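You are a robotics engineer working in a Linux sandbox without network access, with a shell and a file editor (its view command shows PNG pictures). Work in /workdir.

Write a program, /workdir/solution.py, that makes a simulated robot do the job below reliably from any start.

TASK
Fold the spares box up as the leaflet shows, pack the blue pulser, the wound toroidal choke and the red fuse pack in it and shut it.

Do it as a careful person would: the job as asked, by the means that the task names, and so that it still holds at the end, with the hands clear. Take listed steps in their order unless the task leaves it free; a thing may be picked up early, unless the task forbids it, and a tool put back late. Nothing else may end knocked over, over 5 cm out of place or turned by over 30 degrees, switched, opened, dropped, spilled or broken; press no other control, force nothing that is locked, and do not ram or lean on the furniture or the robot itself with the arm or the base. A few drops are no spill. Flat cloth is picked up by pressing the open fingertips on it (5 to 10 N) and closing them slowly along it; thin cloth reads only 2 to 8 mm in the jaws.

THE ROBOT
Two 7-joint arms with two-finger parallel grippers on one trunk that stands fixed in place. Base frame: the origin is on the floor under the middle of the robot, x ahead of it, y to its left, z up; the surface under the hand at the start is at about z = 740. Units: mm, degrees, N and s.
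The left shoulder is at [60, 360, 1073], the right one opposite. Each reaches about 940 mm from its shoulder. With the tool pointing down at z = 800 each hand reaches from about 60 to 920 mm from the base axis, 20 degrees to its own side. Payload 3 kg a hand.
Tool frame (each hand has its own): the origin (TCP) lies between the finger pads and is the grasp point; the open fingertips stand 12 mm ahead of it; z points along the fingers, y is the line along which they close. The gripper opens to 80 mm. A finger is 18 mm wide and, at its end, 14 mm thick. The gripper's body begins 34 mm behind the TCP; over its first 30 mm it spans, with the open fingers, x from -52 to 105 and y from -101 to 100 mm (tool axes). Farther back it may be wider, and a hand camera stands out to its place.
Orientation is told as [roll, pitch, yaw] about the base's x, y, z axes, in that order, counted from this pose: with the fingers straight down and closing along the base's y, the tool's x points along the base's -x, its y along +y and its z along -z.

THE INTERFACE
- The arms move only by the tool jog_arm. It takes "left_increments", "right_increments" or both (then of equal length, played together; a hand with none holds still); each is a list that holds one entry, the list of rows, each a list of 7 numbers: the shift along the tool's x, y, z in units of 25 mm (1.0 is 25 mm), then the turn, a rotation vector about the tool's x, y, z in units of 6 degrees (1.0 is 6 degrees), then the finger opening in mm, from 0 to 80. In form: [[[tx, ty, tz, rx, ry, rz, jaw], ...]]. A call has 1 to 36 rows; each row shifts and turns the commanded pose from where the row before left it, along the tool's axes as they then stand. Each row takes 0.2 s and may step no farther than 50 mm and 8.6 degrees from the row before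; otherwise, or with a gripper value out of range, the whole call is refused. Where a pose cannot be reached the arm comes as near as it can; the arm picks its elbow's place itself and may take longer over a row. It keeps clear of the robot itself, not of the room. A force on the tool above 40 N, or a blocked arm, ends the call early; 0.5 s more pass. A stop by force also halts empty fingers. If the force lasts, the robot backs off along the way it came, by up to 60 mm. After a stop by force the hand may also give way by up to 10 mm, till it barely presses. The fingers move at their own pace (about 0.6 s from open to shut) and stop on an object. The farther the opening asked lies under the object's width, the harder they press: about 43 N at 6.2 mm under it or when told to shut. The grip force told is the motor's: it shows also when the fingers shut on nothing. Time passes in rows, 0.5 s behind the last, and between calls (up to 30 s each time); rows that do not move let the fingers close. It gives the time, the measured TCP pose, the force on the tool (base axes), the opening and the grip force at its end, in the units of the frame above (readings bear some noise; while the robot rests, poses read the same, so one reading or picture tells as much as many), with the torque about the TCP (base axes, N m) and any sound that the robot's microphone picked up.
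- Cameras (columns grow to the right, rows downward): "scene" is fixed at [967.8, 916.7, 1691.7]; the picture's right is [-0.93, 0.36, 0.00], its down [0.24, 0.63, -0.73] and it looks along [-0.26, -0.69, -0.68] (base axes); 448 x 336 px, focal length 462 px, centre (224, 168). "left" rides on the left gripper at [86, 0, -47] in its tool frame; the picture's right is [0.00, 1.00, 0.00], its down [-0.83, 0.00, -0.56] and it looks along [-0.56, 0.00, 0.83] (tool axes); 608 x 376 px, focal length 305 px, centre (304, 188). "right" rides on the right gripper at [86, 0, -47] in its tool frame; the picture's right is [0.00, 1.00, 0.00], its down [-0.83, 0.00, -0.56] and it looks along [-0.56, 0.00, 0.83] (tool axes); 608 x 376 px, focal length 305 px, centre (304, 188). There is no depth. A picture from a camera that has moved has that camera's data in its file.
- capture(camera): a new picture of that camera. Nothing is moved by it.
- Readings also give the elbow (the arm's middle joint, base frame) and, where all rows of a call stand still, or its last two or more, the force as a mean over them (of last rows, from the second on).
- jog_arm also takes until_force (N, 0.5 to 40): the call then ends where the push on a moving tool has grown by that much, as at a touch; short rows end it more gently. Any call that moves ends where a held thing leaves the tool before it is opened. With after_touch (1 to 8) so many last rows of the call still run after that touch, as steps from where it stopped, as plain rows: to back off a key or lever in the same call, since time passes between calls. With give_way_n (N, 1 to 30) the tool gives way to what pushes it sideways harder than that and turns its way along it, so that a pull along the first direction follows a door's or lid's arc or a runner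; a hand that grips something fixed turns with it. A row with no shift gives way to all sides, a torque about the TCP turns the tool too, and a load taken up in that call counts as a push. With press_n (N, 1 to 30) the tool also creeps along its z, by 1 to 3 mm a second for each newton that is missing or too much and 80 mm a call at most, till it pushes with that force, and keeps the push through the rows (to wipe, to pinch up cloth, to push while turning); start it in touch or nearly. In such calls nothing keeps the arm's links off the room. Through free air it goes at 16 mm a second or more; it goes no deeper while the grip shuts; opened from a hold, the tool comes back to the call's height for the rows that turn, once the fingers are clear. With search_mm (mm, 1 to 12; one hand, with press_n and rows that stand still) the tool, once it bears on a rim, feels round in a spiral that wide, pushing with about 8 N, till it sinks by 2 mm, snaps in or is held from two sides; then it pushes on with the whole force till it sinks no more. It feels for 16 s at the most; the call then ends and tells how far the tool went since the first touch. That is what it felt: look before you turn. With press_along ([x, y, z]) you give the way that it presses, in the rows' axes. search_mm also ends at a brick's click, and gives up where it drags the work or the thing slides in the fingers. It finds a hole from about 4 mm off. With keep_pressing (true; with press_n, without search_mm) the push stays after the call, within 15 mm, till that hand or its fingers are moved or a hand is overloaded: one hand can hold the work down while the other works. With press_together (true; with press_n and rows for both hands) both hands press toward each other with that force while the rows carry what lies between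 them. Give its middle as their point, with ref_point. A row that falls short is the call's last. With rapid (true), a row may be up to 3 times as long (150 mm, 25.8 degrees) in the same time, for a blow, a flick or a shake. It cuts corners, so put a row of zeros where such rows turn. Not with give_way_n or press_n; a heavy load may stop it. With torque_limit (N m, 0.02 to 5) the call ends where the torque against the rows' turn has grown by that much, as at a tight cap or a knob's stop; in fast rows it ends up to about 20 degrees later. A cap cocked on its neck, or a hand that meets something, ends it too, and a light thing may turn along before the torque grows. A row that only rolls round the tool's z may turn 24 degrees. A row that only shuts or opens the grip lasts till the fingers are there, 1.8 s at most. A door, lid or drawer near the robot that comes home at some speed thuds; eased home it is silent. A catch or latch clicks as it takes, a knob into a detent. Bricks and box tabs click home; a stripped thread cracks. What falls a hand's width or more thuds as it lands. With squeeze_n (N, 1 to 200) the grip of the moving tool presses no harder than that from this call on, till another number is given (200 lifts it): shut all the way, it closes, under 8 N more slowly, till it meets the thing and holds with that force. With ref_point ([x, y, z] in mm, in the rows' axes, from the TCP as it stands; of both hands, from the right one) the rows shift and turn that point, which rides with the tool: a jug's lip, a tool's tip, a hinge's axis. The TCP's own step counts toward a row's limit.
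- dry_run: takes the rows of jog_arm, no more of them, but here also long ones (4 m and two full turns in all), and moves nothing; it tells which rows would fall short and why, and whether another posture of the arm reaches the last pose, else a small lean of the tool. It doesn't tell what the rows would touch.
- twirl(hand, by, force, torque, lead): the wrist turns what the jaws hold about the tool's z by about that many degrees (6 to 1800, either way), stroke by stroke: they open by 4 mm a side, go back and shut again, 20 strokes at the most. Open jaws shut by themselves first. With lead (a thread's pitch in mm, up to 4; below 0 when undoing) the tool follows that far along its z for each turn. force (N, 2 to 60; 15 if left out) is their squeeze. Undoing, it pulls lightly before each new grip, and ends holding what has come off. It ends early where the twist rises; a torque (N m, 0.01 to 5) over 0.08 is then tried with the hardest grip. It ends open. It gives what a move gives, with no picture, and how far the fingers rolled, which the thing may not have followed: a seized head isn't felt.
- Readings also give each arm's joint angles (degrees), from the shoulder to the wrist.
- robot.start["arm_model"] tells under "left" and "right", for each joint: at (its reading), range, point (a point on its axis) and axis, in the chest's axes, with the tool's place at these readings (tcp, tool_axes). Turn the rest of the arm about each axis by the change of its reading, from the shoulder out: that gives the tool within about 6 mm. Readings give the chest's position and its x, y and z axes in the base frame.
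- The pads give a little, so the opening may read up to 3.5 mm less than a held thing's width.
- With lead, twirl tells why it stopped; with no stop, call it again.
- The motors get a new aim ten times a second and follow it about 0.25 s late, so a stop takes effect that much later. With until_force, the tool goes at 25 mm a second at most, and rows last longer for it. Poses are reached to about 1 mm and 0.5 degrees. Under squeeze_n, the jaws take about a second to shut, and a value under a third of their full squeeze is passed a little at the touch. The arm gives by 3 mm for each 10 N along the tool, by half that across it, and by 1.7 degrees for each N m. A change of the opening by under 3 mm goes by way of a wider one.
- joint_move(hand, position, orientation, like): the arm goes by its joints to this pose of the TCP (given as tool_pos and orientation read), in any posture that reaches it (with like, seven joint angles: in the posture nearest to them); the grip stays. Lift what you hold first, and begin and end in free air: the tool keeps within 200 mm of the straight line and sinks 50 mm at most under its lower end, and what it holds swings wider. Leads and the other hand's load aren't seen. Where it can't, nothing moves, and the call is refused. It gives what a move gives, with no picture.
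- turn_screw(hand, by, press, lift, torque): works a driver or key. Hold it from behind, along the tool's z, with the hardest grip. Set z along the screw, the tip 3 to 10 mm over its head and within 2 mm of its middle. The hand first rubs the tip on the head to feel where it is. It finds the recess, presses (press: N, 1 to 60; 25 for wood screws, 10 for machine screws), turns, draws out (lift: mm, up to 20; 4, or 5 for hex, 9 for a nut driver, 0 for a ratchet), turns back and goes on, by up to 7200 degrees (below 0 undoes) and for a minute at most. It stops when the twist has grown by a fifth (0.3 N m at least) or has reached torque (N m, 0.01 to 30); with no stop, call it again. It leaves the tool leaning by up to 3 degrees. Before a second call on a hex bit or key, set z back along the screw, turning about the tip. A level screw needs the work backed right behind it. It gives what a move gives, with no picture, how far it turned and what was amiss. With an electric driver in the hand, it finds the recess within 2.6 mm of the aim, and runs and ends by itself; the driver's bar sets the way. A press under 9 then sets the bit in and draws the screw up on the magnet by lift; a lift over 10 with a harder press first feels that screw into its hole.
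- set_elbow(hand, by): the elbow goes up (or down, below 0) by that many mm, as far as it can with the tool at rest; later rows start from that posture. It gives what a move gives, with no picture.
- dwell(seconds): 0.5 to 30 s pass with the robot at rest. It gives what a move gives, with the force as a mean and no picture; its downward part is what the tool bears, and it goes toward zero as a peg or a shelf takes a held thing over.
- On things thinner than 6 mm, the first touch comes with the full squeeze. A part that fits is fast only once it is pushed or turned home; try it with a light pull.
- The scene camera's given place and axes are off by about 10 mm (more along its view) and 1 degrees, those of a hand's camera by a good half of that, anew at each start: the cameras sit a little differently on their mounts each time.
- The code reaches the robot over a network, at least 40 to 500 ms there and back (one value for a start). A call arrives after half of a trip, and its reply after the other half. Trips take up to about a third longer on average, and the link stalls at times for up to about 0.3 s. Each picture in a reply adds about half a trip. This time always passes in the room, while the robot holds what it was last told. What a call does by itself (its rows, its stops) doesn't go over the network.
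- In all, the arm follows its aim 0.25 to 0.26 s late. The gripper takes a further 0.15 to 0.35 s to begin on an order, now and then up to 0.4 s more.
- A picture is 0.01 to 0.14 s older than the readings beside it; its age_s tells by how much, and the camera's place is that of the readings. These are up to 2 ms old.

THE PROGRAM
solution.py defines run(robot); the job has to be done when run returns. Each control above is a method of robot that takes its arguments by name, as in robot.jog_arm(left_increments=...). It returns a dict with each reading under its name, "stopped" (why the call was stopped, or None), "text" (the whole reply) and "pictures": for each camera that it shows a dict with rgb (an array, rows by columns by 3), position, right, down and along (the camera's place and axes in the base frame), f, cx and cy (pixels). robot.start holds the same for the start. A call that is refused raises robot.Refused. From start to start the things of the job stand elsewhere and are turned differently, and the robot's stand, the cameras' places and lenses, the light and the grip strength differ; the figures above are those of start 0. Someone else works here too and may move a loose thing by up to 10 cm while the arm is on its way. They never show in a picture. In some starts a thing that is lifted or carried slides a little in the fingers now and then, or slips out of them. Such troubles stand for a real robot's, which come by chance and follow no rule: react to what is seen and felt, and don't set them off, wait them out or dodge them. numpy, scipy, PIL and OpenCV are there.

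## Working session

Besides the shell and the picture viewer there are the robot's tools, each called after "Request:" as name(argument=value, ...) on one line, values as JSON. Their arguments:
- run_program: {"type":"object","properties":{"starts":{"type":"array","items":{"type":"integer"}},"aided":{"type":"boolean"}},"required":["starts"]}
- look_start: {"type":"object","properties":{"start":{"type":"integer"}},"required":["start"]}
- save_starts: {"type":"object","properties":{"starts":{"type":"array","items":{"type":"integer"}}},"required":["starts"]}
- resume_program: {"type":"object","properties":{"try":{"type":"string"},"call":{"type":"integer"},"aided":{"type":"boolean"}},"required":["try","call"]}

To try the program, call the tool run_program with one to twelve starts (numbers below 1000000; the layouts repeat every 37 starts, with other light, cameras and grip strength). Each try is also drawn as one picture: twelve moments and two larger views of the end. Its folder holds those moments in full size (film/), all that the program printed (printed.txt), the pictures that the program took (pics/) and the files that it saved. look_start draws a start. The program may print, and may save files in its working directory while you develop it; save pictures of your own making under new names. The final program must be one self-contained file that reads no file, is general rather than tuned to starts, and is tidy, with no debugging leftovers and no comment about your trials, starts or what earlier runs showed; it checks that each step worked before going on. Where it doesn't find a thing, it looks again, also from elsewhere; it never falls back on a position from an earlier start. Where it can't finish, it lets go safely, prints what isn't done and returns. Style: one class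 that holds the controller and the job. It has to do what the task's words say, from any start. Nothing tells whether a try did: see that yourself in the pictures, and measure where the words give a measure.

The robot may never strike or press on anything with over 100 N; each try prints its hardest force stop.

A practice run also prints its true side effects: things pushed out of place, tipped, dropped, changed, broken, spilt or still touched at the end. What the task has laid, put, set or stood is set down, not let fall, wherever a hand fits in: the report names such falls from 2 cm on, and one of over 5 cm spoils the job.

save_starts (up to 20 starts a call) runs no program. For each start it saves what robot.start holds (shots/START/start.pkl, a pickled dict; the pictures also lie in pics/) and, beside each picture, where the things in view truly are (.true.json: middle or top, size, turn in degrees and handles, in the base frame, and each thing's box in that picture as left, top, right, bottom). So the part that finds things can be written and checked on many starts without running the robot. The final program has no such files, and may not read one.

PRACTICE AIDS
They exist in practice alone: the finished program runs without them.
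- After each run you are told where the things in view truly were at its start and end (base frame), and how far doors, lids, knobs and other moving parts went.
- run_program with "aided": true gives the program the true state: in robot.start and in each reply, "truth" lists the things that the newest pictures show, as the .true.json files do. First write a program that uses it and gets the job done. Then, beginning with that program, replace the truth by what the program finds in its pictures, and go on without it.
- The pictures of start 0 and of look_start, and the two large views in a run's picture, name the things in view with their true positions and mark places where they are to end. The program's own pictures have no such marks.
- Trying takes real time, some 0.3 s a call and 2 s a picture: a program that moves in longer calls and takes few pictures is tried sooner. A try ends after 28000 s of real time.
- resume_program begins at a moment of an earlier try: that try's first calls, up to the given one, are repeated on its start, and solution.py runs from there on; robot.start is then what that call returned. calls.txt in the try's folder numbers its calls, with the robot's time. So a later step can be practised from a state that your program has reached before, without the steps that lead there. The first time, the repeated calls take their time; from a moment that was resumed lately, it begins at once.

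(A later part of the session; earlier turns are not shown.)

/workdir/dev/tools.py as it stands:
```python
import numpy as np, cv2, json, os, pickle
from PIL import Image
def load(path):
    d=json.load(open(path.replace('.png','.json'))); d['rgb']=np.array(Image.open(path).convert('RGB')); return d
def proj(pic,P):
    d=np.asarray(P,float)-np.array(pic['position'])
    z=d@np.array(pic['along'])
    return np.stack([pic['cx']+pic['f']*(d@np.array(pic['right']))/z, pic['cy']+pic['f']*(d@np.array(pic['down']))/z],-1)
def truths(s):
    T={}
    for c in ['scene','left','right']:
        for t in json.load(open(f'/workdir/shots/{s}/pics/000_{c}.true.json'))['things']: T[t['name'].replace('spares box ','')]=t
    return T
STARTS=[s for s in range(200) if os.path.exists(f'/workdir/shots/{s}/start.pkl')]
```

```bash
cd /workdir && head -c 29000 src/d_job.py
```

```text
    # ------------------------------------------------------------------ folding

    def step(self, what, done, action, expected=None, tries=3):
        """Repeats an action until the pictures show that it has worked. It should leave panels at the expected angles."""
        for _ in range(tries):
            if done():
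                return
            try:
                action()
            except InterruptedError as trouble:
                print(f'{what}: {trouble}')
                self.let_go()
            self.rise()
            self.survey(expected or {})
        if not done():
            raise RuntimeError(what)

    def crowding(self, axis):
        """From 0 to 1, how much room to the side the far arm needs when the hands work along the box's x or y."""
        in_line = self.box_axes[:2, axis] @ unit(self.origin[:2]) * (-1, 1)[axis]
        far_hand = self.lid_hand if in_line > 0 else self.tray_hand
        return np.interp(abs(in_line), {'left': (.85, 1), 'right': (.55, .92)}[far_hand], (0, 1))

    def stagger(self):
        return 15 + 30 * self.crowding(1)

    def crease(self, panel):
        """Hand, point on the crease, outward azimuth, width and the hand's lean along the crease, to its own side."""
        if panel == 'flap':
            return self.lid_hand, vec(-15, FLAP_Y), 90, FLAP_WIDTH, vec(-14, 0)
        side = -1 if 'left' in panel else 1
        hand = self.lid_hand if side < 0 else self.tray_hand
        if 'side' in panel:
            def room(y):
                pose = self.in_base(hand, vec(side * (SIDE_X + SIDE_WIDTH + 16), y, 0, 90 - 90 * side, 0, 0, 30))
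                return min(8, self.clearance(hand, pose, self.obstacles())) - abs(y + side * 30 * self.crowding(0)) / 20

            return hand, vec(side * SIDE_X, max(range(-50, 51, 5), key=room)), 90 - 90 * side, SIDE_WIDTH, vec(0, 0)
        if side < 0:
            return hand, vec(-WING_X, 200 + 25 * self.crowding(0)), 180, WING_WIDTH, vec(0, 0)
        return hand, vec(WING_X, 200), 0, WING_WIDTH, vec(0, -12)

    def lift_edge(self, hand, across, outward, width, angle, crush=0):
        """Catches a flat panel's edge by friction and bends it up, so that a gap stays under it.

        The finger's arc shrinks by crush on the way, which drives the crease down onto the table.
        """
        for _ in range(3):
            self.skim_table(hand, across(0, 0)['z'])
            depth = self.bear_on(hand, lambda d: across(FINGER + width - d, SKIM), vec(*outward, 0), 6, 13)
            arc = [(width - crush * ramp(a, 8, 40)) * heading(a) for a in (2, 5, 8, 12, *range(17, angle + 1, 7))]
            self.go(hand, *(across(FINGER + out - depth, SKIM + up) for out, up in arc))
            caught = self.force(hand) @ vec(*outward, 1) > 3
            self.origin = self.origin - self.box_axes[:, :2] @ outward * (depth - 3)
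            self.go(hand, across(width + 17, 4 + width * sin(angle), n=3), across(width + 17, 7, n=2),
                    across(width + 17, 2.5, n=2))
            if caught:
                return

    def fold_panel(self, panel, bend_to, lean, hold_at, hold_lean):
        """Folds a side, wing or flap by bend_to degrees, from which it springs back by about two fifths."""
        hand, hinge, az, width, sway = self.crease(panel)
        outward, dip = heading(az), FINGER_END * sin(np.linalg.norm(sway))

        def across(distance, z, tilt=0, **more):
            lx, ly = tilt * outward + sway
            return to(*(hinge + outward * distance), z + dip, lx=lx, ly=ly, **more)

        def under_edge(angle):
            return across(FINGER + (width - 4) * cos(angle), max(2.5, (width - 4) * sin(angle) - 6.5),
                          np.interp(angle, (12, 60), (0, min(lean, 10))))

        def on_face(angle, **more):
            radius, off = .66 * width, CARD / 2 + FINGER * abs(sin(angle + lean))
            return across(radius * cos(angle) + off * sin(angle), radius * sin(angle) - off * cos(angle), lean, **more)

        lx, ly = -hold_lean * outward
        hold = to(*hinge + hold_at, az=az + 180, lx=lx, ly=ly, jaw=80 if 'side' in panel else 60)
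        now = self.angle[panel]
        first = float(np.clip(now - 15, 12, 60))
        start = across(width - 4, 7) if now < 10 else across(width * cos(now) + 15, under_edge(first)['z'] - dip)
        self.hold_and_reach(hand, dict(start, az=az, jaw=0 if dip else 30), hold)
        if now < 10:  # coming from over the card, the fingers cannot land on a part that lies close by
            self.go(hand, across(width + 15, 7, n=4), across(width + 15, 4, n=2), across(width + 15, SKIM, n=4))
            self.lift_edge(hand, across, outward, width, 38)
        path = [dict(under_edge(first), n=3)] + [under_edge(a) for a in np.linspace(first, 76, 8)[1:]]
        if bend_to > 90:
            sweep = np.linspace(95, bend_to, 2 + int(bend_to - 95) // 15)
            path += [on_face(a, n=2 if a < 135 else 5) for a in sweep] + [to(n=14)]
            path += [on_face(a) for a in sweep[::-2]] + [across(22, .8 * width, lean, n=2)]
        self.go(hand, *path, across(width + 15, width, n=3))

    def fold_sides(self):
        left, right, y = 'left side', 'right side', 65 * self.crowding(0)
        self.step('raising the first side', lambda: self.angle[left] > 22,
                  lambda: self.fold_panel(left, 76, 10, (112, -y), 8), {left: 38})
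        self.step('folding the second side', lambda: self.angle[right] > 72,
                  lambda: self.fold_panel(right, 156, 15, (-115, y), 12), {right: 82, 'right front ear': -25, 'right back ear': -25})
        self.step('folding the first side', lambda: self.angle[left] > 72,
                  lambda: self.fold_panel(left, 156, 20, (128, -y), 0), {left: 82, 'left front ear': -20, 'left back ear': -20})

    def fold_ear(self, ear, side, end):
        """Swings an ear inward with the pad of the outer finger; low at first, lest the side lean in."""
        hand, jaw, bend_to = self.lid_hand if end > 0 else self.tray_hand, 32, 154

        def at(angle, z):
            off = CARD / 2 + 7 * abs(cos(angle)) + FINGER * abs(sin(angle))
            return to(side * (SIDE_X - 40 * sin(angle) + off * cos(angle) - 7 - jaw / 2),
                      end * (EAR_Y + 40 * cos(angle) + off * sin(angle)), z)

        hold = to(end * min(self.stagger(), 35), -end * 115, az=-end * 90, lx=0, ly=-end * 18, jaw=70)
        gap = 7 + SIDE_WIDTH * max(0, cos(self.angle[PANELS[ear][0]]))
        start = dict(at(min(-20, self.angle[ear]), 11), az=end * 90, lx=0, ly=end * 12, jaw=jaw + 2 * gap)
        self.hold_and_reach(hand, start, hold)
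        self.go(hand, to(jaw=jaw, n=2), *(at(a, 11) for a in (-15, 0, 15, 30, 45)), at(60, 14), at(75, 18), at(90, 20),
                *(at(a, 20) for a in np.linspace(102, bend_to, 5)), to(n=18),
                *(at(a, 24) for a in np.linspace(bend_to - 15, 45, 5)))

    def fold_ears(self):
        for end, name in ((-1, 'front'), (1, 'back')):
            for side, ear in ((-1, f'left {name} ear'), (1, f'right {name} ear')):
                self.step(f'folding a {name} ear', lambda: self.angle[ear] > 73, lambda: self.fold_ear(ear, side, end), {ear: 85})

    def back_hold(self):
        return to(-self.stagger(), 114, az=90, lx=0, ly=20, jaw=50)

    def curl_front(self):
        """Creases the inner wall and stands it up. Pushing down on its edge keeps the narrow wall top from giving way."""
        hand, width = self.tray_hand, 46

        def across(distance, z, **more):
            return to(0, -INNER_Y - distance, z, **more)

        def on_edge(angle):
            overlap = np.interp(angle, (25, 90), (5, 18))
            return across(FINGER - 4 + width * cos(angle), max(2.5, 2 + width * sin(angle) - overlap))

        def on_face(angle):
            return across(*(vec(FINGER, 3) + 27 * heading(angle) + CARD / 2 * heading(angle - 90)), n=2)

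        now = self.front_slope()
        first = float(np.clip(now - 20, 12, 50))
        start = across(width + 15, SKIM if now < 12 else on_edge(first)['z'], az=-90, lx=0, ly=0, jaw=12)
        self.hold_and_reach(hand, start, self.back_hold(), press=25)
        if now < 12:
            self.lift_edge(hand, across, vec(0, -1), width, 66, crush=5)
        self.go(hand, dict(on_edge(first), n=3), *(on_edge(a) for a in np.linspace(first, 90, 10)[1:]),
                *(on_face(a) for a in (115, 132, 149)), to(n=8), across(2, 32, n=2), across(28, 55, n=2))

    def front_slope(self):
        return sum(self.angle[panel] for panel in FRONT)

    def raise_front(self):
        hand = self.tray_hand

        def at(angle):
            return to(0, -WALL_Y - 50 * cos(angle) + 20 * sin(angle / 9), 22 + 49 * sin(angle), ly=angle / 9)

        self.hold_and_reach(hand, to(0, -135, 22, az=0, lx=0, ly=0, jaw=60), self.back_hold())
        self.go(hand, to(y=-130, jaw=0, n=6), *(at(a) for a in np.linspace(10, 88, 9)), to(n=10),
                to(y=-105, jaw=70, ly=0, n=4), to(y=-115, z=110, n=2))

    def roll_front(self):
        """Stands the front wall up, rolls the inner wall over the ears and down, and presses its tabs into the slots."""
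        hand, x = self.tray_hand, max(0, self.stagger() - 22)

        def pad(y, z, lean=-15, jaw=60, n=2):
            """Places the end of the inner finger's pad."""
            return to(x, y - jaw / 2 * cos(lean), z + jaw / 2 * sin(lean), ly=lean, jaw=jaw, n=n)

        on_back_ears = to(0, EAR_Y + 2, az=90, lx=0, ly=20, jaw=80)
        self.hold_and_reach(hand, dict(pad(-155, 57, jaw=20), az=0, lx=0), on_back_ears, height=48, press=12)
        self.go(self.lid_hand, to(y=EAR_Y - 1, z=42, jaw=61, n=5))
        self.go(hand, pad(-124, 58, n=3), pad(-103, 65), pad(-70, 66, n=3), pad(-58, 55), pad(-54, 42),
                pad(-52, 29, jaw=52), pad(-54, 18, -16, 43, 3))
        told = self.go(hand, to(y=-73, z=13, jaw=0, n=3), to(n=2))
        told += self.go(hand, to(y=-EAR_Y, z=11, ly=-8, n=4))
        told += self.go(hand, to(y=-EAR_Y, z=10, ly=0, n=4))
        self.go(self.lid_hand, to(y=84, z=56, n=2), to(-20, 115, 80, n=2))
        for _ in range(3):
            told += self.go(hand, to(z=3, n=3)) + self.go(hand, to(n=3), to(z=-7, n=6), to(n=4), squeeze_n=2)
            told += self.go(hand, to(z=0, n=4), squeeze_n=200)
            if 'click' in told:
                break
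        self.go(hand, to(z=9, n=2), to(jaw=70, n=4))
        if 'click' in told:  # a last press on its top sets the double wall square
            self.go(hand, to(z=62, n=3), to(jaw=0, n=5), to(y=1 - EAR_Y, z=55, n=2))
            self.bear_on(hand, lambda depth: to(z=52 - depth), vec(0, 0, 1), 11, 32)

    def fold_front(self):
        def edge_height():
            return self.outlines(self.angle)['inner wall'][1, 2] - TABLE

        self.step('lifting the inner wall', lambda: self.front_slope() > 55, self.curl_front, dict(zip(FRONT, (0, 15, 58))))
        self.step('raising the front wall', lambda: edge_height() > 68, self.raise_front, dict(zip(FRONT, (41, 12, 38))))
        self.step('locking the inner wall', lambda: self.front_slope() > 255, self.roll_front, dict(zip(FRONT, (89, 85, 95))))

    def slide_needed(self, lid_places, tray_places, most, height):
        """The slide along y that brings these (x, y, az, lx, ly) in easy reach, with room for the hands from that height up.

        It had best end no farther than most from the first place.
        """
        slid, obstacles = self.box_axes[:, 1] @ (self.origin - self.first_origin), self.obstacles()

        def drawbacks(slide):
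            poses = [(hand, self.in_base(hand, vec(x, y + slide, 0, *turn, 30)))
                     for hand, places in ((self.lid_hand, lid_places), (self.tray_hand, tray_places)) for x, y, *turn in places]
            stretches = [self.stretch(hand, pose) for hand, pose in poses]
            room = min(10, *(self.clearance(hand, self.backed(pose, height), obstacles) for hand, pose in poses))
            astray = max(most, slid + slide) - min(0, slide) / 2
            return max(ARM_SPAN, *stretches), astray - 2 * room, -min(ARM_CRAMPED, *stretches), abs(slide)

        best = min(np.arange(-260, 240, 5.), key=drawbacks)
        return best if abs(best) > 18 or drawbacks(0)[0] > ARM_SPAN + 5 else 0

    def slide_blank(self, distance):
        """Draws the flat blank along its own length, with the fingertips of both hands pressed on it."""
        y = 0 if distance > 0 else -115
        places = self.station({self.lid_hand: to(-35, y + 240, az=90, lx=0, ly=0, jaw=60),
                               self.tray_hand: to(35, y, az=-90, lx=0, ly=0, jaw=60)})
        self.move({hand: [dict(place, z=12), to(z=5, n=3), to(z=0, n=3),
                          to(y=place['y'] + distance, n=int(abs(distance) / 8) + 2), to(z=12, n=3)]
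                   for hand, place in places.items()})
        self.origin = self.origin + self.box_axes[:, 1] * distance * .8

    def slide_tray(self, distance):
        """Draws the box along its own length by its front wall."""
        hand, grip, rows = self.tray_hand, to(0, -EAR_Y, az=0, lx=0, ly=0, jaw=50), int(abs(distance) / 20) + 2
        self.station({hand: grip, self.lid_hand: to(-70, 130 + max(distance, 0), az=90, lx=0, ly=0, jaw=50)})
        self.go(hand, dict(grip, z=22, n=5), to(jaw=0, n=5), to(y=distance - EAR_Y, n=rows), to(n=2), to(jaw=50, n=4))
        self.origin = self.origin + self.box_axes[:, 1] * distance

    def bring_in_reach(self, slide, *needs):
        self.step('sliding the box into reach', lambda: not self.slide_needed(*needs), lambda: slide(self.slide_needed(*needs)))

    def raise_lid(self):
        """Folds the back wall: one hand holds a side down while the other swings the lid up by its flap.

        That opens the flap's crease, so the flap is bent over again on the way back.
        """
        hand, holder, room = self.lid_hand, self.tray_hand, self.crowding(0)
        top, top_lean = 96 - 12 * room, 30 - 16 * room
        now = max(0, self.angle['back wall'] + .75 * self.angle['lid'] - 2)

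        def at(angle, lean, **more):
            tip = vec(WALL_Y, CARD / 2) + (FLAP_Y - WALL_Y + 2 * ramp(angle, 25, top)) * heading(angle) + 19 * heading(90 + lean)
            return to(-46, *tip, lx=0, ly=-lean, **more)

        self.station({hand: dict(at(now, 0), y=at(now, 0)['y'] + 8, az=180, jaw=60),
                      holder: to(SIDE_X, -51, az=-90, lx=0, ly=-16 - 12 * room + 14 * self.crowding(1), jaw=40)})
        self.move({hand: [to(z=at(now, 0)['z'], n=5), at(now, 0, jaw=0, n=6)],
                   holder: [to(z=33, n=5), to(jaw=0, n=6), to(z=26, n=3)]})
        self.free_z = 200.0
        with contextlib.suppress(InterruptedError):  # a swing that is cut short still has to be eased back
            self.go(hand, *(at(a, top_lean * ramp(a, 25, top)) for a in np.linspace(now + 6, top, 19)), to(n=17), resumes=1)
        pose = self.place(hand)
        back = [at(*stage) for stage in np.linspace((azimuth(pose[1:3] - (WALL_Y, 0)) - 9, -pose[5]), (14, 47), 17)]
        self.go(hand, *back, to(n=11), *back[:-6:-1], at(34, 36, n=3), at(30, 12, n=6), to(jaw=60, n=4), to(z=self.free_z, n=3))
        self.go(holder, to(z=33, n=2), to(jaw=40, n=3))

    def fold_lid(self):
        self.bring_in_reach(self.slide_tray, [(-134, 200, 180, 0, 0), (-15, 332, 90, -14, 0)],
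                            [(134, 200, 0, 0, -12), (47, 192, 0, 16, 0), (0, -EAR_Y, 0, 0, 0)], -70, 0)
        self.step('folding the flap', lambda: self.angle['flap'] > 52,
                  lambda: self.fold_panel('flap', 112, 15, (self.stagger() + 10, -103), 0), {'flap': 64})
        room = self.crowding(0)
        for wing, lean, hold_at in (('left wing', 11 + 5 * room, (124, -8 - 25 * room)), ('right wing', 11, (-124, 22 * room))):
            self.step('folding a wing', lambda: self.angle[wing] > 87,
                      lambda: self.fold_panel(wing, 178, lean, hold_at, lean), {wing: 95})
        self.bring_in_reach(self.slide_tray, [(-35, 283, 180, 0, 0), (-25, 285, 90, 0, 22)], [(25, -125, -90, 0, -18)], 15, 30)

    def fold_tray(self):
        self.bring_in_reach(self.slide_blank, [(-145, 0, 180, 0, 0), (90, 107, 90, 0, 12), (-90, 107, 90, 0, 12)],
                            [(145, 0, 0, 0, 0), (-90, -107, -90, 0, -12), (90, -107, -90, 0, -12), (0, -165, 0, 0, -15)], 40, HIGH_Z)
        self.fold_sides()
        self.fold_ears()
        self.fold_front()

    # ------------------------------------------------------------------ packing

    def obstacles(self, part=None, back_wall=None):
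        """Points on the other parts, on the leaflet and, with its back wall at that angle, on the box."""
        outlines = [rectangle(centre, yaw, size, TABLE + size[2])
                    for name, (centre, yaw, size) in self.parts.items() if name != part]
        if back_wall is not None:
            outlines += self.outlines(dict(self.angle, **{'back wall': back_wall})).values()
        outlines += list(np.linspace(self.leaflet[:2], self.leaflet[:1:-1], 12))
        return np.concatenate([along_outline(outline, 15)[0] for outline in outlines])

    def clearance(self, hand, pose, points):
        """The least gap between these points and the hand or forearm. Shut jaws are taken to hold a part."""
        axes, span = self.tool_axes(pose), pose[6] / 2 + FINGER_END
        fingers = ((-FINGER, FINGER), (-span, span), (4, 46)) if pose[6] else ((-32, 32), (-42, 42), (-4, 46))
        boxes = np.array(HAND_BOXES + [fingers])
        outside = abs(((points - pose[:3]) @ axes * (1, 1, -1))[:, None] - boxes.mean(2)) - np.ptp(boxes, axis=2) / 2
        gap = (np.linalg.norm(np.maximum(outside, 0), axis=2) + np.minimum(outside.max(2), 0)).min()
        wrist = self.wrist(hand, pose)
        forearm = unit(SHOULDER[hand] - wrist)
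        nearest = wrist + np.outer(np.clip((points - wrist) @ forearm, -50, 400), forearm)
        to_own_shoulder = (np.linalg.norm((vec(wrist, pose[:3]) - SHOULDER[hand])[:, :2], axis=1) - (0, 70)).min()
        return min(gap, np.linalg.norm(points - nearest, axis=1).min() - 70, (to_own_shoulder - 250) / 3)

    def cheapest(self, options, points, room):
        """Of options (cost, hand, poses), the best once a lack of room around the poses is added to the cost."""
        best = np.inf, None, None
        for cost, hand, poses in sorted(options, key=lambda option: option[0]):
            total = cost
            for pose in poses:
                if total < best[0]:
                    total = max(total, cost + 3 * (room - self.clearance(hand, pose, points)))
            if total < best[0]:
                best = total, hand, poses
        return best

    def plan_grasp(self, part, back_wall):
        """The least awkward grasp as (cost, hand, pose). A far part is taken with the wrist leaning back."""
        centre, yaw, size = self.parts[part]
        options = []
        for hand, turn in itertools.product(HANDS, range(0, 360, 15)):
            skew, az = abs(wrap(4 * turn)) / 4, wrap(yaw + turn, MID_AZIMUTH[hand])
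            jaw, twist = min(80, size[0] * abs(sin(turn)) + size[1] * abs(cos(turn)) + 20), abs(az - MID_AZIMUTH[hand])
            for lean, short in ((0, 0), (-10, 0), (10, 0), (20, 0), (30, 0), (40, 0), (42, 10)):
                tip = centre + vec(*-short * heading(az), max(4, 2 + FINGER * abs(sin(lean)), size[2] - 30))
                pose = vec(*tip, az, *-lean * heading(az), jaw)
                if self.stretch(hand, pose) < ARM_SPAN + 5 and twist < 150:
                    cost = .6 * abs(lean) + .7 * skew + short + twist / 40
                    cost += (hand == 'left') * (8 + max(0, -centre[1]) / 5)
                    options.append((cost, hand, [pose + vec(0, 0, up, 0, 0, 0, 0) for up in (0, 50, 100)] + [self.backed(pose, 76)]))
        if not options:
            raise RuntimeError(f'reaching the {part}')
        cost, hand, poses = self.cheapest(options, self.obstacles(part, back_wall), 10)
        return cost, hand, poses[0]

    def plan_carry(self, part, back_wall, hand, grasp, x, y, az):
        """A low way from a grasp to over a place, as (cost, poses). The hand comes upright on the way."""
        start, options = self.in_box(grasp), []
        low = 68 + np.hypot(*start[4:6]) / 2
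        if abs(self.resolve(hand, to(az=az))[3] - MID_AZIMUTH[hand]) > 150:
            az += 180
        for z, turn, (share_x, share_y), out in itertools.product(
                (low, 130, 200), (0, -40, 40, -80, 80), ((.5, .5), (0, .7), (0, .2), (.7, 0)), (0, -30, 30, 70)):
            via = start[:2] + (vec(x, y) - start[:2]) * (share_x, share_y) + (out * np.sign(start[0]), 0)
            pose, poses = vec(*grasp[:2], TABLE + z, *grasp[3:6], 0), []
            for waypoint in (to(*via, az=start[3] + turn, lx=start[4] / 2, ly=start[5] / 2), to(x, y, lx=0, ly=0), to(az=az)):
                poses += self.interpolate(hand, [waypoint], pose)
                pose = poses[-1]
            strain = max(0, *(self.stretch(hand, pose) - ARM_SPAN - 5 for pose in poses))
            options.append(((z - low) / 4 + len(poses) / 8 + abs(out) / 30 + 20 * strain, hand, poses))
        return self.cheapest(options, self.obstacles(part, back_wall), 12)[::2]

    def park(self, hand):
        """Takes a hand away from the other one, then up and out to its own side."""
        back, out = (PARKING[hand] - self.origin) @ self.box_axes
        if np.linalg.norm(self.in_box(self.aim[hand])[:3] - out) > 30:
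            aside = to(y=min(0, self.place(hand)[1])) if hand == self.tray_hand else to()
            self.travel(hand, self.upward(hand), aside, to(*back[:2], lx=0, ly=0), to(*back), to(*out))

    def backed(self, pose, rise):
        """The pose drawn back along the tool until it is that much higher."""
        axis = self.tool_axes(pose)[:, 2]
        return pose + vec(*axis * rise / axis[2], 0, 0, 0, 0)

    def hover(self, hand, pose):
        """Takes one hand to a pose by a high way, with the other out of its way."""
        way = []
        self.park(self.other(hand))
        if np.linalg.norm((pose - self.aim[hand])[[0, 1, 3]]) > 25:
            way = [self.within_reach(hand, dict(self.waypoint(end), z=HIGH_Z)) for end in (self.aim[hand], pose)]
        self.travel(hand, *way, dict(self.waypoint(pose), n=3))

    def pick(self, part):
        """Grips a part, after a look from close by. Returns the hand and its pose."""
        _, hand, grasp = self.plan_grasp(part, self.angle['back wall'])
        for _ in range(4):
            self.hover(hand, self.backed(grasp, 76))
            self.locate(part, hand)
            _, hand, grasp = self.plan_grasp(part, self.angle['back wall'])
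            if np.linalg.norm((self.backed(grasp, 76) - self.aim[hand])[[0, 1, 3]]) < 20:
                break
        self.hover(hand, self.backed(grasp, 76))
        self.go(hand, dict(self.waypoint(self.backed(grasp, 32)), n=2), resumes=0)
        self.go(hand, dict(self.waypoint(grasp), n=4), until_force=5, resumes=0)
        self.go(hand, to(jaw=0, n=4), resumes=0)
        if not min(self.parts[part][2][:2]) - 7 < self.reading[hand + '_width'] < grasp[6] - 5:
            raise InterruptedError('the grasp missed')
        self.carrier = hand
        return hand, grasp

    def transfer(self, part, x, y, az, floor):
        """Carries a part to a place and sets it down with a light grip, in which it can settle flat."""
        hand, grasp = self.pick(part)
        width = self.reading[hand + '_width']
        _, poses = self.plan_carry(part, self.angle['back wall'], hand, grasp, x, y, az)
        way = [self.waypoint(pose) for pose in poses]
        self.travel(hand, to(z=way[0]['z'], n=3), *way, to(z=floor + 12 + np.hypot(*grasp[4:6]) / 2, n=3))
        self.parts[part] = self.origin + self.box_axes @ (x, y, floor), *self.parts[part][1:]
        self.go(hand, to(n=2), to(z=floor + 3.5, n=5), squeeze_n=8, resumes=0)
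        self.carrier = None
        self.go(hand, to(jaw=min(80, width + 10), n=4), to(z=75, n=4), squeeze_n=200)
        self.locate(part, hand)

    def let_go(self):
        """Opens the hands, after lowering a part that is held until it touches down."""
        for hand in HANDS:
            jaw = max(70, self.aim[hand][6])
            if hand == self.carrier and self.reading[hand + '_width'] > 15:
                self.jog({hand: self.interpolate(hand, [to(z=5, n=12)])}, until_force=3)
                jaw = min(80, self.reading[hand + '_width'] + 16)
            self.jog({hand: self.interpolate(hand, [to(jaw=jaw, n=4)])}, squeeze_n=200)
        self.carrier = None

    def barred_by_lid(self, part):
        def cost(back_wall):
            grasp_cost, hand, grasp = self.plan_grasp(part, back_wall)
            return grasp_cost + self.plan_carry(part, back_wall, hand, grasp, *PLACES[part])[0]

        return cost(42) > cost(self.angle['back wall']) + 18

    def fetch(self, part):
        """Brings a part beside the box; toward the leaflet, since the table may end on the other side."""
        side = np.sign(self.box_axes[:, 0] @ (self.leaflet.mean(0) - self.origin))
        others = [centre for name, (centre, _, _) in self.parts.items() if name != part]

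        def room(y):
            spot = self.origin + self.box_axes @ (side * 124, y, 0)
            return min([np.linalg.norm(spot - other) for other in others] + [90]) - abs(y - 30) / 10

        self.transfer(part, side * 124, max(range(-40, 71, 10), key=room), 90 + 90 * side, 0)

    def packed(self, part):
        """Whether a part lies about in its place, out of the way of the lid, its flap and its wings."""
        centre, yaw, size = self.parts[part]
        corners = ((rectangle(centre, yaw, size, TABLE) - self.origin) @ self.box_axes)[:, :2]
        clear = size[2] < 44 and abs(corners[:, 0]).max() < 72 and corners[:, 1].min() > -65
        return clear and np.linalg.norm(corners.mean(0) - PLACES[part][:2]) < 20

    def pack(self):
        for part in PARTS.keys() - self.parts.keys():
            self.seek(part)
        for part in PARTS:
            self.step(f'fetching the {part}', lambda: not self.barred_by_lid(part), lambda: self.fetch(part))
        self.step('folding the back wall', lambda: self.lid_slope() > 14, self.raise_lid, dict(zip(BACK, (24, 0, 66))))
        for part in PARTS:
            self.step(f'packing the {part}', lambda: self.packed(part), lambda: self.transfer(part, *PLACES[part], CARD))

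    # ------------------------------------------------------------------ shutting

    def shut_lid(self):
        """One hand swings the lid over; the other keeps the box from sliding and then tucks the flap in."""
        pusher, tucker, x = self.lid_hand, self.tray_hand, 26
        rest = min(self.lid_slope(), 35)
        wall_rises = (rest, 98) if self.angle['lid'] < 18 else (70, 155)  # a creased lid draws the wall up later

        def on_lid(slope, **more):
            wall = np.interp(slope, wall_rises, (rest, 90))
            lean = np.interp(slope, (130, 158, 170, 178), (22, 31, 31, 22))
            along, overlap = max(slope, 90 - lean), np.interp(slope, (55, 90), (20, 42))
            corner = vec(WALL_Y, CARD / 2) + (TOP_Y - WALL_Y) * heading(wall) + (FLAP_Y - TOP_Y) * heading(slope)
            off = CARD / 2 + FINGER * abs(sin(along + lean))
            return to(-x, *corner - overlap * heading(along) + off * heading(along - 90), ly=lean, **more)

        def tuck(y, z, n=3):
            return to(x, y - FINGER * cos(18), z - FINGER * sin(18), n=n)

        start, to_shoulder = on_lid(rest - 3), unit(((SHOULDER[tucker] - self.origin) @ self.box_axes)[:2] - (x, -100))
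        sway = 22 * to_shoulder[0] * max(0, -to_shoulder[1])  # leaning straight toward the shoulder keeps the elbow in
        start['y'] += 12 + FLAP_WIDTH * cos(rest + 50)
        self.station({pusher: dict(start, az=90, lx=0, jaw=40), tucker: dict(tuck(-100, 30), az=-90, lx=0, ly=0, jaw=0)})
        self.move({pusher: [dict(start, n=6)], tucker: [tuck(-100, 110), dict(tuck(-100, 75), lx=sway, ly=-18)]})
        self.untwist(tucker)
        self.go(tucker, tuck(-100, 30), tuck(-82, 30))
        self.go(pusher, *(on_lid(a) for a in np.linspace(rest - 3, 130, 21)))
        self.go(tucker, tuck(-118, 30), tuck(-118, 70))
        self.go(pusher, *(on_lid(a) for a in np.linspace(135, 158, 6)))
        for reach in (-62, -55, -49):
            self.go(tucker, tuck(reach, 69, 8))
            self.move({pusher: [on_lid(166, n=5), to(n=2)], tucker: [tuck(reach, 66, 5)]})
            if self.force(pusher)[2] < 10:
                break
            self.go(pusher, on_lid(158, n=2))
        self.move({pusher: [on_lid(170, n=4)], tucker: [tuck(-69, 65, 4)]})
        self.go(tucker, tuck(-100, 66))
        self.go(pusher, on_lid(176, n=3), on_lid(180, n=4), to(n=10))
        self.move({pusher: [to(z=75, n=3), to(y=130, z=150, ly=8, n=5)], tucker: [to(n=5), to(y=-70, z=130, lx=0, ly=0, n=6)]})

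    def lid_slope(sel
```

```bash
cd /workdir && tail -c +29001 src/d_job.py; cat src/e_run.py; cat dev/mk dev/S dev/G
```

```text
f):
        return self.angle['back wall'] + self.angle['lid']

    def is_shut(self):
        return self.lid_slope() > 173 and self.angle['back wall'] > 78

    def run(self):
        try:
            self.find_all()
            self.fold_tray()
            self.fold_lid()
            self.pack()
            self.step('shutting the lid', self.is_shut, self.shut_lid, dict(zip(BACK, (89, 92, 87))))
        except (RuntimeError, InterruptedError, self.robot.Refused) as trouble:
            print(f'Not done: {trouble}, and all that follows it.')
            with contextlib.suppress(InterruptedError, self.robot.Refused):
                self.let_go()
                self.rise()

def run(robot):
    BoxPacker(robot).run()
#!/bin/bash
# mk 'python statements' [class] [run call]
cd /workdir; cat src/[a-d]_*.py dev/aid.py > solution.py
python3 - "$@" >> solution.py <<'P'
import sys,glob,pickle
a=sys.argv[1:]; cls=a[1] if len(a)>1 else 'Aided'
print(f"def run(robot):\n    s = {cls}(robot)")
if len(a)>2:
    f=sorted(glob.glob(f'/workdir/runs/{a[2]}*/records.pkl'),key=len)[0]
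    R=[pickle.loads(r) for r in pickle.load(open(f,'rb'))]; r=[r for r in R if r['n']<=int(a[3])][-1]
    print(f"    r = pickle.loads({pickle.dumps(r)!r}); s.__dict__.update(r['state']); s.robot.T = {{**r['T'], **s.robot.T}}; s.robot.n = {a[3]}; s.angle.setdefault('floor', 0.)")
print("    try:\n        "+a[0]+"\n    except Exception: print(traceback.format_exc()[-600:])")
P
#!/bin/bash
# short log: only troubles and the last state
for d in /workdir/runs/$1*; do echo "== $(basename $d)"; python3 - $d/log.txt <<'P'
import sys,re
st={};n=0
for l in open(sys.argv[1]):
    l=re.sub(' +',' ',l.strip()).replace('[ ','[')
    if l.startswith('yaw') or not l: continue
    if not l.startswith('#'): print('  '+l[:160]); continue
    f=l.split()[1]; st.update({k:v for k,v in re.findall(r' ([A-Z]+)=(-?\d+)',l)})
    if f=='bear_on' and l.endswith((': th',': t')): continue
    if '//' in l and 'click' not in l:
        n+=1
        if n<14: print('  '+re.sub(r' (e[lr]|flip.)=-?\d+|approached as far as the arm can|; the commanded.*','',l)[:210])
print('  end',' '.join(k+v for k,v in st.items()))
P
done
#!/bin/bash
# G run from to
awk -v a=$2 -v b=$3 '/^#/{n=substr($1,2)+0} n>=a && n<=b' $(ls -d /workdir/runs/$1* | head -1)/log.txt | sed 's/  */ /g; s/\[ /[/g; s/ \]/]/g; s/ e[lr]=-*[0-9]*//g; s/ flip.=.//g' | cut -c1-${4:-170}
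```

```bash
cd /workdir && dev/G 097_start62 0 8 260; ls runs/097_start62 runs/097_start62/film; cat dev/aid.py; cat dev/show.py
```

```text
#1 station t11 A[-58.6 123.4 260.2] F[-1 0 0] w80 B[58.9 -115.3 257.2] F[0 0 0] w80 | box=[-53 24]-11t0
#4 station t16 A[-144.2 50.7 252.6] F[2 1 -1] w80 B[105.6 -49.2 257.8] F[0 1 0] w80 | box=[-116 7]-5t0 // stopped in row 22 (right hand): 
#5 station t18 A[-146.4 50.7 253.6] F[0 0 0] w80 B[104.8 -48.5 257.1] F[1 2 2] w80 | // stopped in row 6 (right hand): t
#6 station t20 A[-143.4 48.1 244.9] F[0 1 -1] w80 B[103.7 -48.6 257.3] F[1 1 1] w80 | // stopped in row 6 (right hand): t
Not done: a hand was stopped, and all that follows it.
#7 let_go t22 A[-143.6 47.4 246.6] F[0 0 0] w80 | 
#8 let_go t23 B[103.4 -49.6 257.2] F[0 2 3] w80 | 
runs/097_start62:
calls.txt
film
film.png
log.txt
pics
printed.txt
records.pkl
solution.py

runs/097_start62/film:
00_0s.png
01_0s.png
02_11s.png
03_11s.png
04_11s.png
05_16s.png
06_16s.png
07_22s.png
08_22s.png
09_22s.png
10_24s.png
11_24s.png

LOG = []
def print(*a):
    LOG.append(' '.join(map(str, a))); open('log.txt', 'w').write('\n'.join(LOG) + '\n')
import pickle, sys, traceback
np.set_printoptions(precision=1, suppress=True, linewidth=200)
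SHORT = {'left side': 'LS', 'right side': 'RS', 'left front ear': 'LF', 'right front ear': 'RF', 'left back ear': 'LB', 'right back ear': 'RB', 'front wall': 'FW', 'wall top': 'WT', 'inner wall': 'IW', 'back wall': 'BW', 'lid': 'LID', 'left wing': 'LW', 'right wing': 'RW', 'flap': 'FL'}
class Spy:
    def __init__(s, robot): s.r = robot; s.start = robot.start; s.Refused = robot.Refused; s.n = 0; s.T = {}; s.note(robot.start); s.pics = []
    def note(s, res):
        s.T.update({t['name'].replace('spares box ', '').replace('lid ', ''): t for t in res.get('truth', [])})
    def __getattr__(s, k):
        def f(**kw):
            try: res = getattr(s.r, k)(**kw)
            except s.Refused as e: print('refused', k, kw.get('hand'), np.round(kw.get('like', 0)), e); raise
            s.n += 1; s.note(res)
            if k in ('joint_move', 'set_elbow'):
                extra = [l[:150] for l in res['text'].split('\n') if not l.startswith(('time_s', 'left', 'right', 'chest', 'stops so', 'hardest'))]
                print(f"#{s.n} {k} {kw['hand']} {np.round(res[kw['hand'] + '_joint angles'])}", *('// ' + e for e in extra))
            if k == 'capture': s.pics.append((s.n, kw['camera']))
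            return res
        return f
class Logged(BoxPacker):
    def __init__(s, robot):
        super().__init__(Spy(robot)); s.seen = {}; s.tipped = False; s.records = []
    def true_angles(s):
        sw = lambda k: k if s.mirror > 0 else k.replace('left', '#').replace('right', 'left').replace('#', 'right')
        return {k: s.robot.T[sw(k)]['now'] for k in SHORT if sw(k) in s.robot.T}
    def true_pose(s):
        T = s.robot.T; b = T.get('spares box')
        if not b: return None
        C = vec(*b['centre'][:2], TABLE); y = rotation((0, 0, b['yaw']))[:, 1]
        return C - y * WALL_Y * (1 - cos(b['tilt'])), b['yaw'], b['tilt']
    def state(s):
        now = {}; p = s.true_pose()
        if p: now['box'] = f"{(s.box_axes.T @ (p[0] - s.origin))[:2].round().astype(int)}{wrap(p[1] - s.yaw):.0f}t{p[2]:.0f}"
        now.update({SHORT[k]: f"{v:.0f}".replace('-0', '0') for k, v in s.true_angles().items()})
        for h, sg in zip(HANDS, (1, -1)):
            u = s.reading[h + '_tool_pos'] - SHOULDER[h]; n = unit(np.cross((0, 0, sg), u)); now['e' + h[0]] = str(round((s.reading[h + '_elbow'] - SHOULDER[h]) @ n / 20))
            now['flip' + h[0]] = str(9 * int(abs(s.reading[h + '_joint angles'][2]) > 80))
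        ch = {k: v for k, v in now.items() if (v != s.seen.get(k) if k == 'box' else abs(float(v) - float(s.seen.get(k, 0))) > 1)}
        s.seen.update(ch); return ' '.join(f'{k}={v}' for k, v in ch.items())
    def jog(s, tracks, **o):
        moved = [h for h in tracks if abs(np.array(tracks[h]) - s.aim[h]).max() > 1e-6] or list(tracks)
        text = super().jog(tracks, **o); L = s.reading; tracks = moved
        st = [f.name for f in traceback.extract_stack() if f.name not in ('jog', 'move', 'go', '<lambda>', '<genexpr>')]
        extra = [l[:32] if 'passed its limit' in l else l[:200] for l in text.split('\n') if not l.startswith(('time_s', 'left_', 'right_', 'chest', 'left joints', 'right joints', 'stops so', 'hardest press'))]
        t = f"#{s.robot.n} {st[-1]} t{L['time_s']:.0f}"
        for h in tracks: t += f" {'A' if h == s.lid_hand else 'B'}{s.place(h)[:3]} F{s.force(h).round().astype(int)} w{L[h + '_width']:.0f}"
        print(t, '|', s.state(), *('// ' + e for e in extra)); s.dump()
        if 'blocked' in text or 'out of reach' in text: print(*(f"{h} q{np.round(L[h + '_joint angles'])} e{np.round(L[h + '_elbow'])}" for h in HANDS))
        return text
    def dump(s):
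        keep = {k: v for k, v in s.__dict__.items() if k not in ('robot', 'reading', 'records', 'seen', 'views', 'jog', 'go')}
        s.records.append(pickle.dumps(dict(n=s.robot.n, state=keep, T=s.robot.T, pics=list(s.robot.pics), true=s.true_angles(), meas={h: s.measured(h) for h in HANDS}, q={h: s.reading[h + '_joint angles'] for h in HANDS})))
        pickle.dump(s.records, open('records.pkl', 'wb'))
    def errs(s):
        p = s.true_pose(); tr = s.true_angles()
        return f"err{vec(*(s.origin - p[0])[:2], wrap(s.yaw - p[1]))} " + ' '.join(f'{SHORT[k]}{s.angle[k]:.0f}/{v:.0f}' for k, v in tr.items() if abs(s.angle[k] - v) > (16 if 'front ear' in k and v > 88 else 8) and k not in FRONT[1:]) + (f" slope{s.front_slope():.0f}/{sum(tr.get(k, 0) for k in FRONT):.0f}" if abs(s.front_slope() - sum(tr.get(k, 0) for k in FRONT) - 4) > 13 else '')
    def fit_box(s, views, expected, *a):
        q = super().fit_box(views, expected, *a); e = s.errs(); bad = q < .7 or '/' in e or np.linalg.norm(s.origin - s.true_pose()[0]) > 3
        print(f"#{s.robot.n} fit {'// ' * bool(bad)}q{q:.2f} {e}"); s.dump(); return q
    def find_part(s, part, views, least):
        f = super().find_part(part, views, least)
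        if f or least < .8:
            t = s.robot.T[part]; c, y, z = s.parts.get(part, (vec(0, 0, 0), 0, ())); e = vec(*(c - t['centre'])[:2], wrap(4 * (y - t['yaw'])) / 4)
            print(f"#{s.robot.n} part {'// ' * bool(not f or abs(e[:2]).max() > 6 or abs(e[2]) > 12 or tuple(z) != PARTS[part])}{part.split()[-1]} {f} {e} {z if tuple(z) != PARTS[part] else ''} least{least}")
        return f
    def find_all(s):
        super().find_all(); print('yaw', round(s.yaw), s.origin, s.lid_hand, s.mirror, s.errs()); s.dump()
    def survey(s, e): super().survey(e); s.dump()
    def locate(s, *a): super().locate(*a); s.dump()
class Aided(Logged):
    def survey(s, panels=()):
        for h in HANDS + ('scene',) * (s.free_z > 150): s.robot.capture(camera=h)
        s.origin, s.yaw, _ = s.true_pose(); s.angle.update(s.true_angles()); s.true_parts(); s.dump()
    def true_parts(s):
        T = s.robot.T; s.parts = {k: (vec(*T[k]['centre'][:2], TABLE), T[k]['yaw'], PARTS[k]) for k in PARTS if k in T}; s.leaflet = None
        if 'leaflet' in T: s.leaflet = (LEAFLET - (0, 96.5, 0)) @ rotation((0, 0, T['leaflet']['yaw'])).T + (*T['leaflet']['centre'][:2], TABLE)
    def locate(s, part, hand):
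        s.robot.capture(camera=hand); s.true_parts(); s.dump()
    def find_all(s):
        s.origin, s.yaw, _ = s.true_pose(); s.first_origin = s.origin
        s.share_work()
        print('yaw', s.yaw, s.origin, s.lid_hand, s.mirror); s.dump()
        s.look_over(); s.free_z = 130.; s.true_parts(); s.dump()
    def look(s, h): s.robot.capture(camera=h)
"""show.py run n n ...: pictures at these moments"""
import sys; A=sys.argv[1:]
exec(open('/workdir/dev/vis.py').read())
M=moments(A[0]); ims=[]
for n in A[1:]:
    r,P=min(M,key=lambda m:abs(m[0]['n']-int(n))); s=blank(); s.__dict__.update(r['state']); print(r['n'],list(P))
    ims+=[draw(s,prepared(c,p)) for c,p in P.items()]
sheet(ims,3,.85)
```

View /workdir/runs/097_start62/film.png

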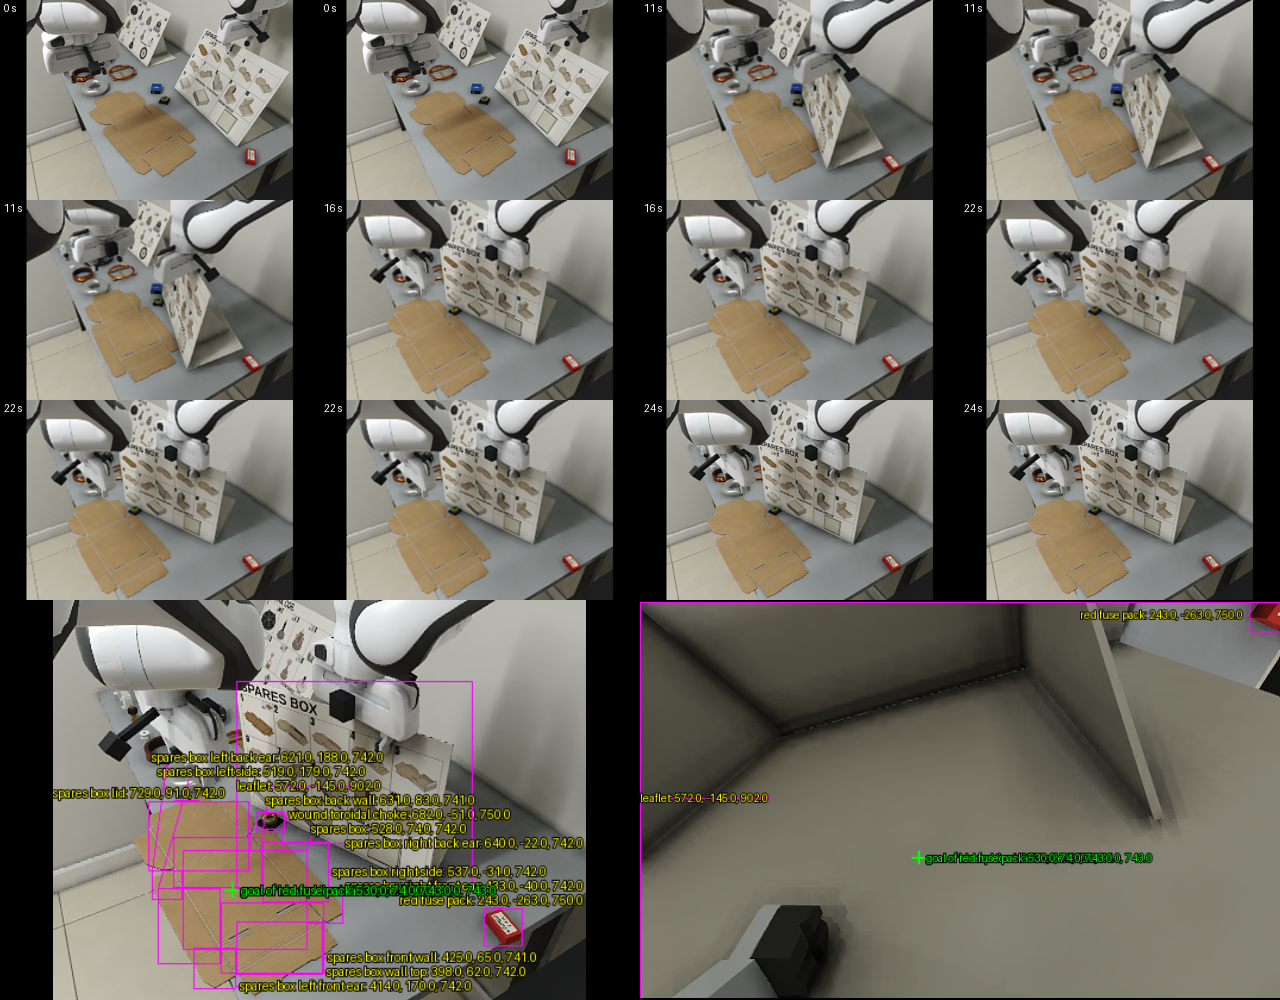

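```bash
cd /workdir && dev/E 097_start62 right 0 8; cat runs/097_start62/calls.txt | cut -c1-250 | head; cat dev/paper.py | head -80; cat dev/ALL
```

```text
1 station [ 10 -13  23 142   7  50  18] [ 437 -119  997  189    0    0] e [  55 -328 1398] out -29 L 388
4 station [ 13  -5  12 134   1  51 -76] [ 510 -154  998  280    0    0] e [ 109 -332 1395] out -5 L 431
1 11.0 s jog_arm
2 11.2 s capture
3 11.4 s capture
4 16.4 s jog_arm
5 18.2 s jog_arm
6 20.1 s jog_arm
7 21.5 s jog_arm
8 23.0 s jog_arm
9 24.2 s jog_arm
"""Paper run: follows the job on every layout without the simulator; reports arm gaps and stretch per stage."""
import sys,glob; sys.path.insert(0,'/workdir/dev')
from tools import *
exec(''.join(open(f).read() for f in sorted(glob.glob('/workdir/src/[a-d]_*.py'))))
U=lambda v:v/np.linalg.norm(v)
def armpts(s,h,pose):
    up=-s.tool_axes(pose)[:,2]; tip=pose[:3]; S=SHOULDER[h]
    T=tip+222*up; d=S-T; W=T+88*U(d-up*(d@up)); v=W-S; L=np.linalg.norm(v); v=v/L
    a=(L*L+327**2-393**2)/(2*L); E=S+a*v+np.sqrt(max(0,327**2-a*a))*U(np.array([0,0,1])-v*v[2])
    k=[E,W,T+30*up,tip+170*up]
    n=43*U(np.cross(T-W,-up)); assert n@np.cross([0,0,1],v)>0
    return np.concatenate([np.linspace(u,w,12) for u,w in zip(k,k[1:])]+[np.linspace(W+.2*(T-W),W+.4*(E-W),12)+n])
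NOM={'raising the first side':{'left side':40},'folding the second side':{'right side':82},'folding the first side':{'left side':82},
 'lifting the inner wall':{'inner wall':67},'raising the front wall':{'front wall':41},'locking the inner wall':{'front wall':90,'wall top':80,'inner wall':100,'left side':90,'right side':90},'folding the back wall':{'back wall':39}}
NAMES=['left side','right side','left front ear','right front ear','left back ear','right back ear','front wall','wall top','inner wall','back wall','lid','left wing','right wing','flap']
class Paper(BoxPacker):
    def __init__(s,n):
        class Rb: start=pickle.load(open(f'/workdir/shots/{n}/start.pkl','rb'))
        super().__init__(Rb); s.T=truths(n); b=s.T['spares box']; s.origin=vec(*b['centre'][:2],740); s.yaw=b['yaw']; s.first_origin=s.origin
        s.share_work() if hasattr(s,'share_work') else s.share(); s.track=[]; s.stage='start'; s.k=0
        T=s.T; s.parts = {k: (vec(*T[k]['centre'][:2], TABLE), T[k]['yaw'], PARTS[k]) for k in PARTS}; s.reading=dict(s.reading,left_width=45,right_width=45); s.notes=[]
        s.leaflet=pickle.load(open(f'/tmp/leaf_{n}.pkl','rb'))
        if 'leaflet' in T: s.leaflet = (LEAFLET - (0, 96.5, 0)) @ rotation((0, 0, T['leaflet']['yaw'])).T + (*T['leaflet']['centre'][:2], TABLE)
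        s.true_leaflet=L=s.leaflet; f=L[:2].mean(0); s.leaflet=f+1.02*(L-f)-6*U(np.cross([0,0,1],L[1]-L[0]))
    def locate(s,*a): pass
    def look(s,*a): pass
    def travel(s,h,*w): s.go(h,*w)
    def untwist(s,h): pass
    def transfer(s,part,x,y,az,f):
        c,h,p=s.plan_grasp(part,s.angle['back wall']); s.reading[h+'_width']=p[6]-22; c2,w=s.plan_carry(part,s.angle['back wall'],h,p,x,y,az)
        s.notes.append(f"{part[0]}{h[0].upper()}{np.hypot(*p[4:6]):.0f}/{c:.0f}+{c2:.0f}"+(f"z{w[0][2]-740:.0f}" if w[0][2]>840 else '')+'*'*(f==0))
        super().transfer(part,x,y,az,f); c,_,z=s.parts[part]; s.parts[part]=c,s.aim[h][3],z
    def share(s):
        n = vec(-s.origin[1], s.origin[0], 0); ax = s.box_axes
        if ax[:, 1] @ n < 0: s.lid_hand, s.tray_hand = 'right', 'left'
        s.mirror = -1 if (ax[:, 0] @ n > 0) == (s.lid_hand == 'left') else 1
    def jog(s,tracks,**o):
        for i in range(max(map(len,tracks.values()))):
            for h,p in tracks.items(): s.aim[h]=p[i].copy()
            s.track.append((s.stage,{h:s.aim[h].copy() for h in HANDS},s.origin.copy(),dict(s.angle)))
        return 'click'
    def measured(s,h): return s.aim[h].copy() if hasattr(s,'track') else super().measured(h)
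    def force(s,h): return vec(0,0,25*(s.stage!='shut'))
    def skim_table(s,*a): pass
    def bear_on(s,hand,w,away,depth,push): s.go(hand,w(depth)); return depth
    def survey(s,*a,**k): pass
    def step(s,what,done,action,panels=(),tries=1):
        if done(): return
        panels=list(panels or ())
        s.stage=(''.join(w[0] for w in panels[0].split()).upper()+(what[:2] if 'wall' in what or 'side' in what else '') if panels else what[:4]+what.split()[2][0]); action(); s.rise()
        if 'slid' in what and not done(): action(); s.rise()
        s.angle.update(NOM.get(what,{p:{'ear':85,'wing':96,'flap':58}.get(p.split()[-1],0) for p in panels}))

# hand boxes in (tool x, tool y, height above tip)
BOX={'body':((-27,27),(-100,100),(46,115)),'block':((-52,-27),(-25,25),(62,99)),'cam':((27,105),(-23,23),(52,100)),'neck':((-45,45),(-45,45),(115,200))}
def surf(b):
    g=np.stack(np.meshgrid(*[np.linspace(lo,hi,int((hi-lo)/12)+2) for lo,hi in b]),-1).reshape(-1,3); B=np.array(b)
    return g[((g==B[:,0])|(g==B[:,1])).any(1)]
PTS=np.concatenate([surf(b) for b in BOX.values()])
def handpts(s,p): return (PTS*[1,1,-1])@s.tool_axes(p).T+p[:3]
def boxd(q,b):
    B=np.array(b,float); d=np.abs(q-B.mean(1))-(B[:,1]-B[:,0])/2
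    return (np.linalg.norm(np.maximum(d,0),axis=1)+np.minimum(d.max(1),0)).min()
def handd(s,p,pts):
    q=((pts-p[:3])@s.tool_axes(p))*[1,1,-1]; return min(boxd(q,b) for b in BOX.values())
def cardpts(s,o,ang):
    F=s.panel_frames(ang); out=[]
    for k,(_,_,_,ol) in PANELS.items():
        e=np.concatenate([np.linspace(a,b,int(np.linalg.norm(a-b)/10)+2) for a,b in zip(ol,np.roll(ol,1,0))]); out.append(e@F[k][0].T+F[k][1])
    return np.concatenate(out)-s.origin+o
def leafpts(s):
    if s.leaflet is None: return None
    return np.concatenate([np.linspace(a,b,30) for a,b in np.linspace(s.true_leaflet[:2],s.true_leaflet[:1:-1],24)])
    u,v=np.meshgrid(np.linspace(-1,1,30),np.linspace(-1,1,41)); L=np.stack([u*t['size'][0]/2,v*t['size'][1]/2,(1-abs(v))*t['size'][2]],-1).reshape(-1,3)
    return L@rotation((0,0,t['yaw'])).T+[*t['centre'][:2],740]
if __name__=='__main__':
  np.set_printoptions(precision=0,suppress=True,linewidth=200)
  for n in ([int(a) for a in sys.argv[2].split(',')] if len(sys.argv)>2 else [n for n in STARTS if n<37 or n==44]):
    s=Paper(n); eval(sys.argv[1]); res={}; LF=leafpts(s); last=None
    for st,P,o,ang in s.track:
s.look_over(),setattr(s,"free_z",130.),s.fold_tray(),s.fold_lid(),s.pack(),setattr(s,"stage","shut"),s.shut_lid()
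```

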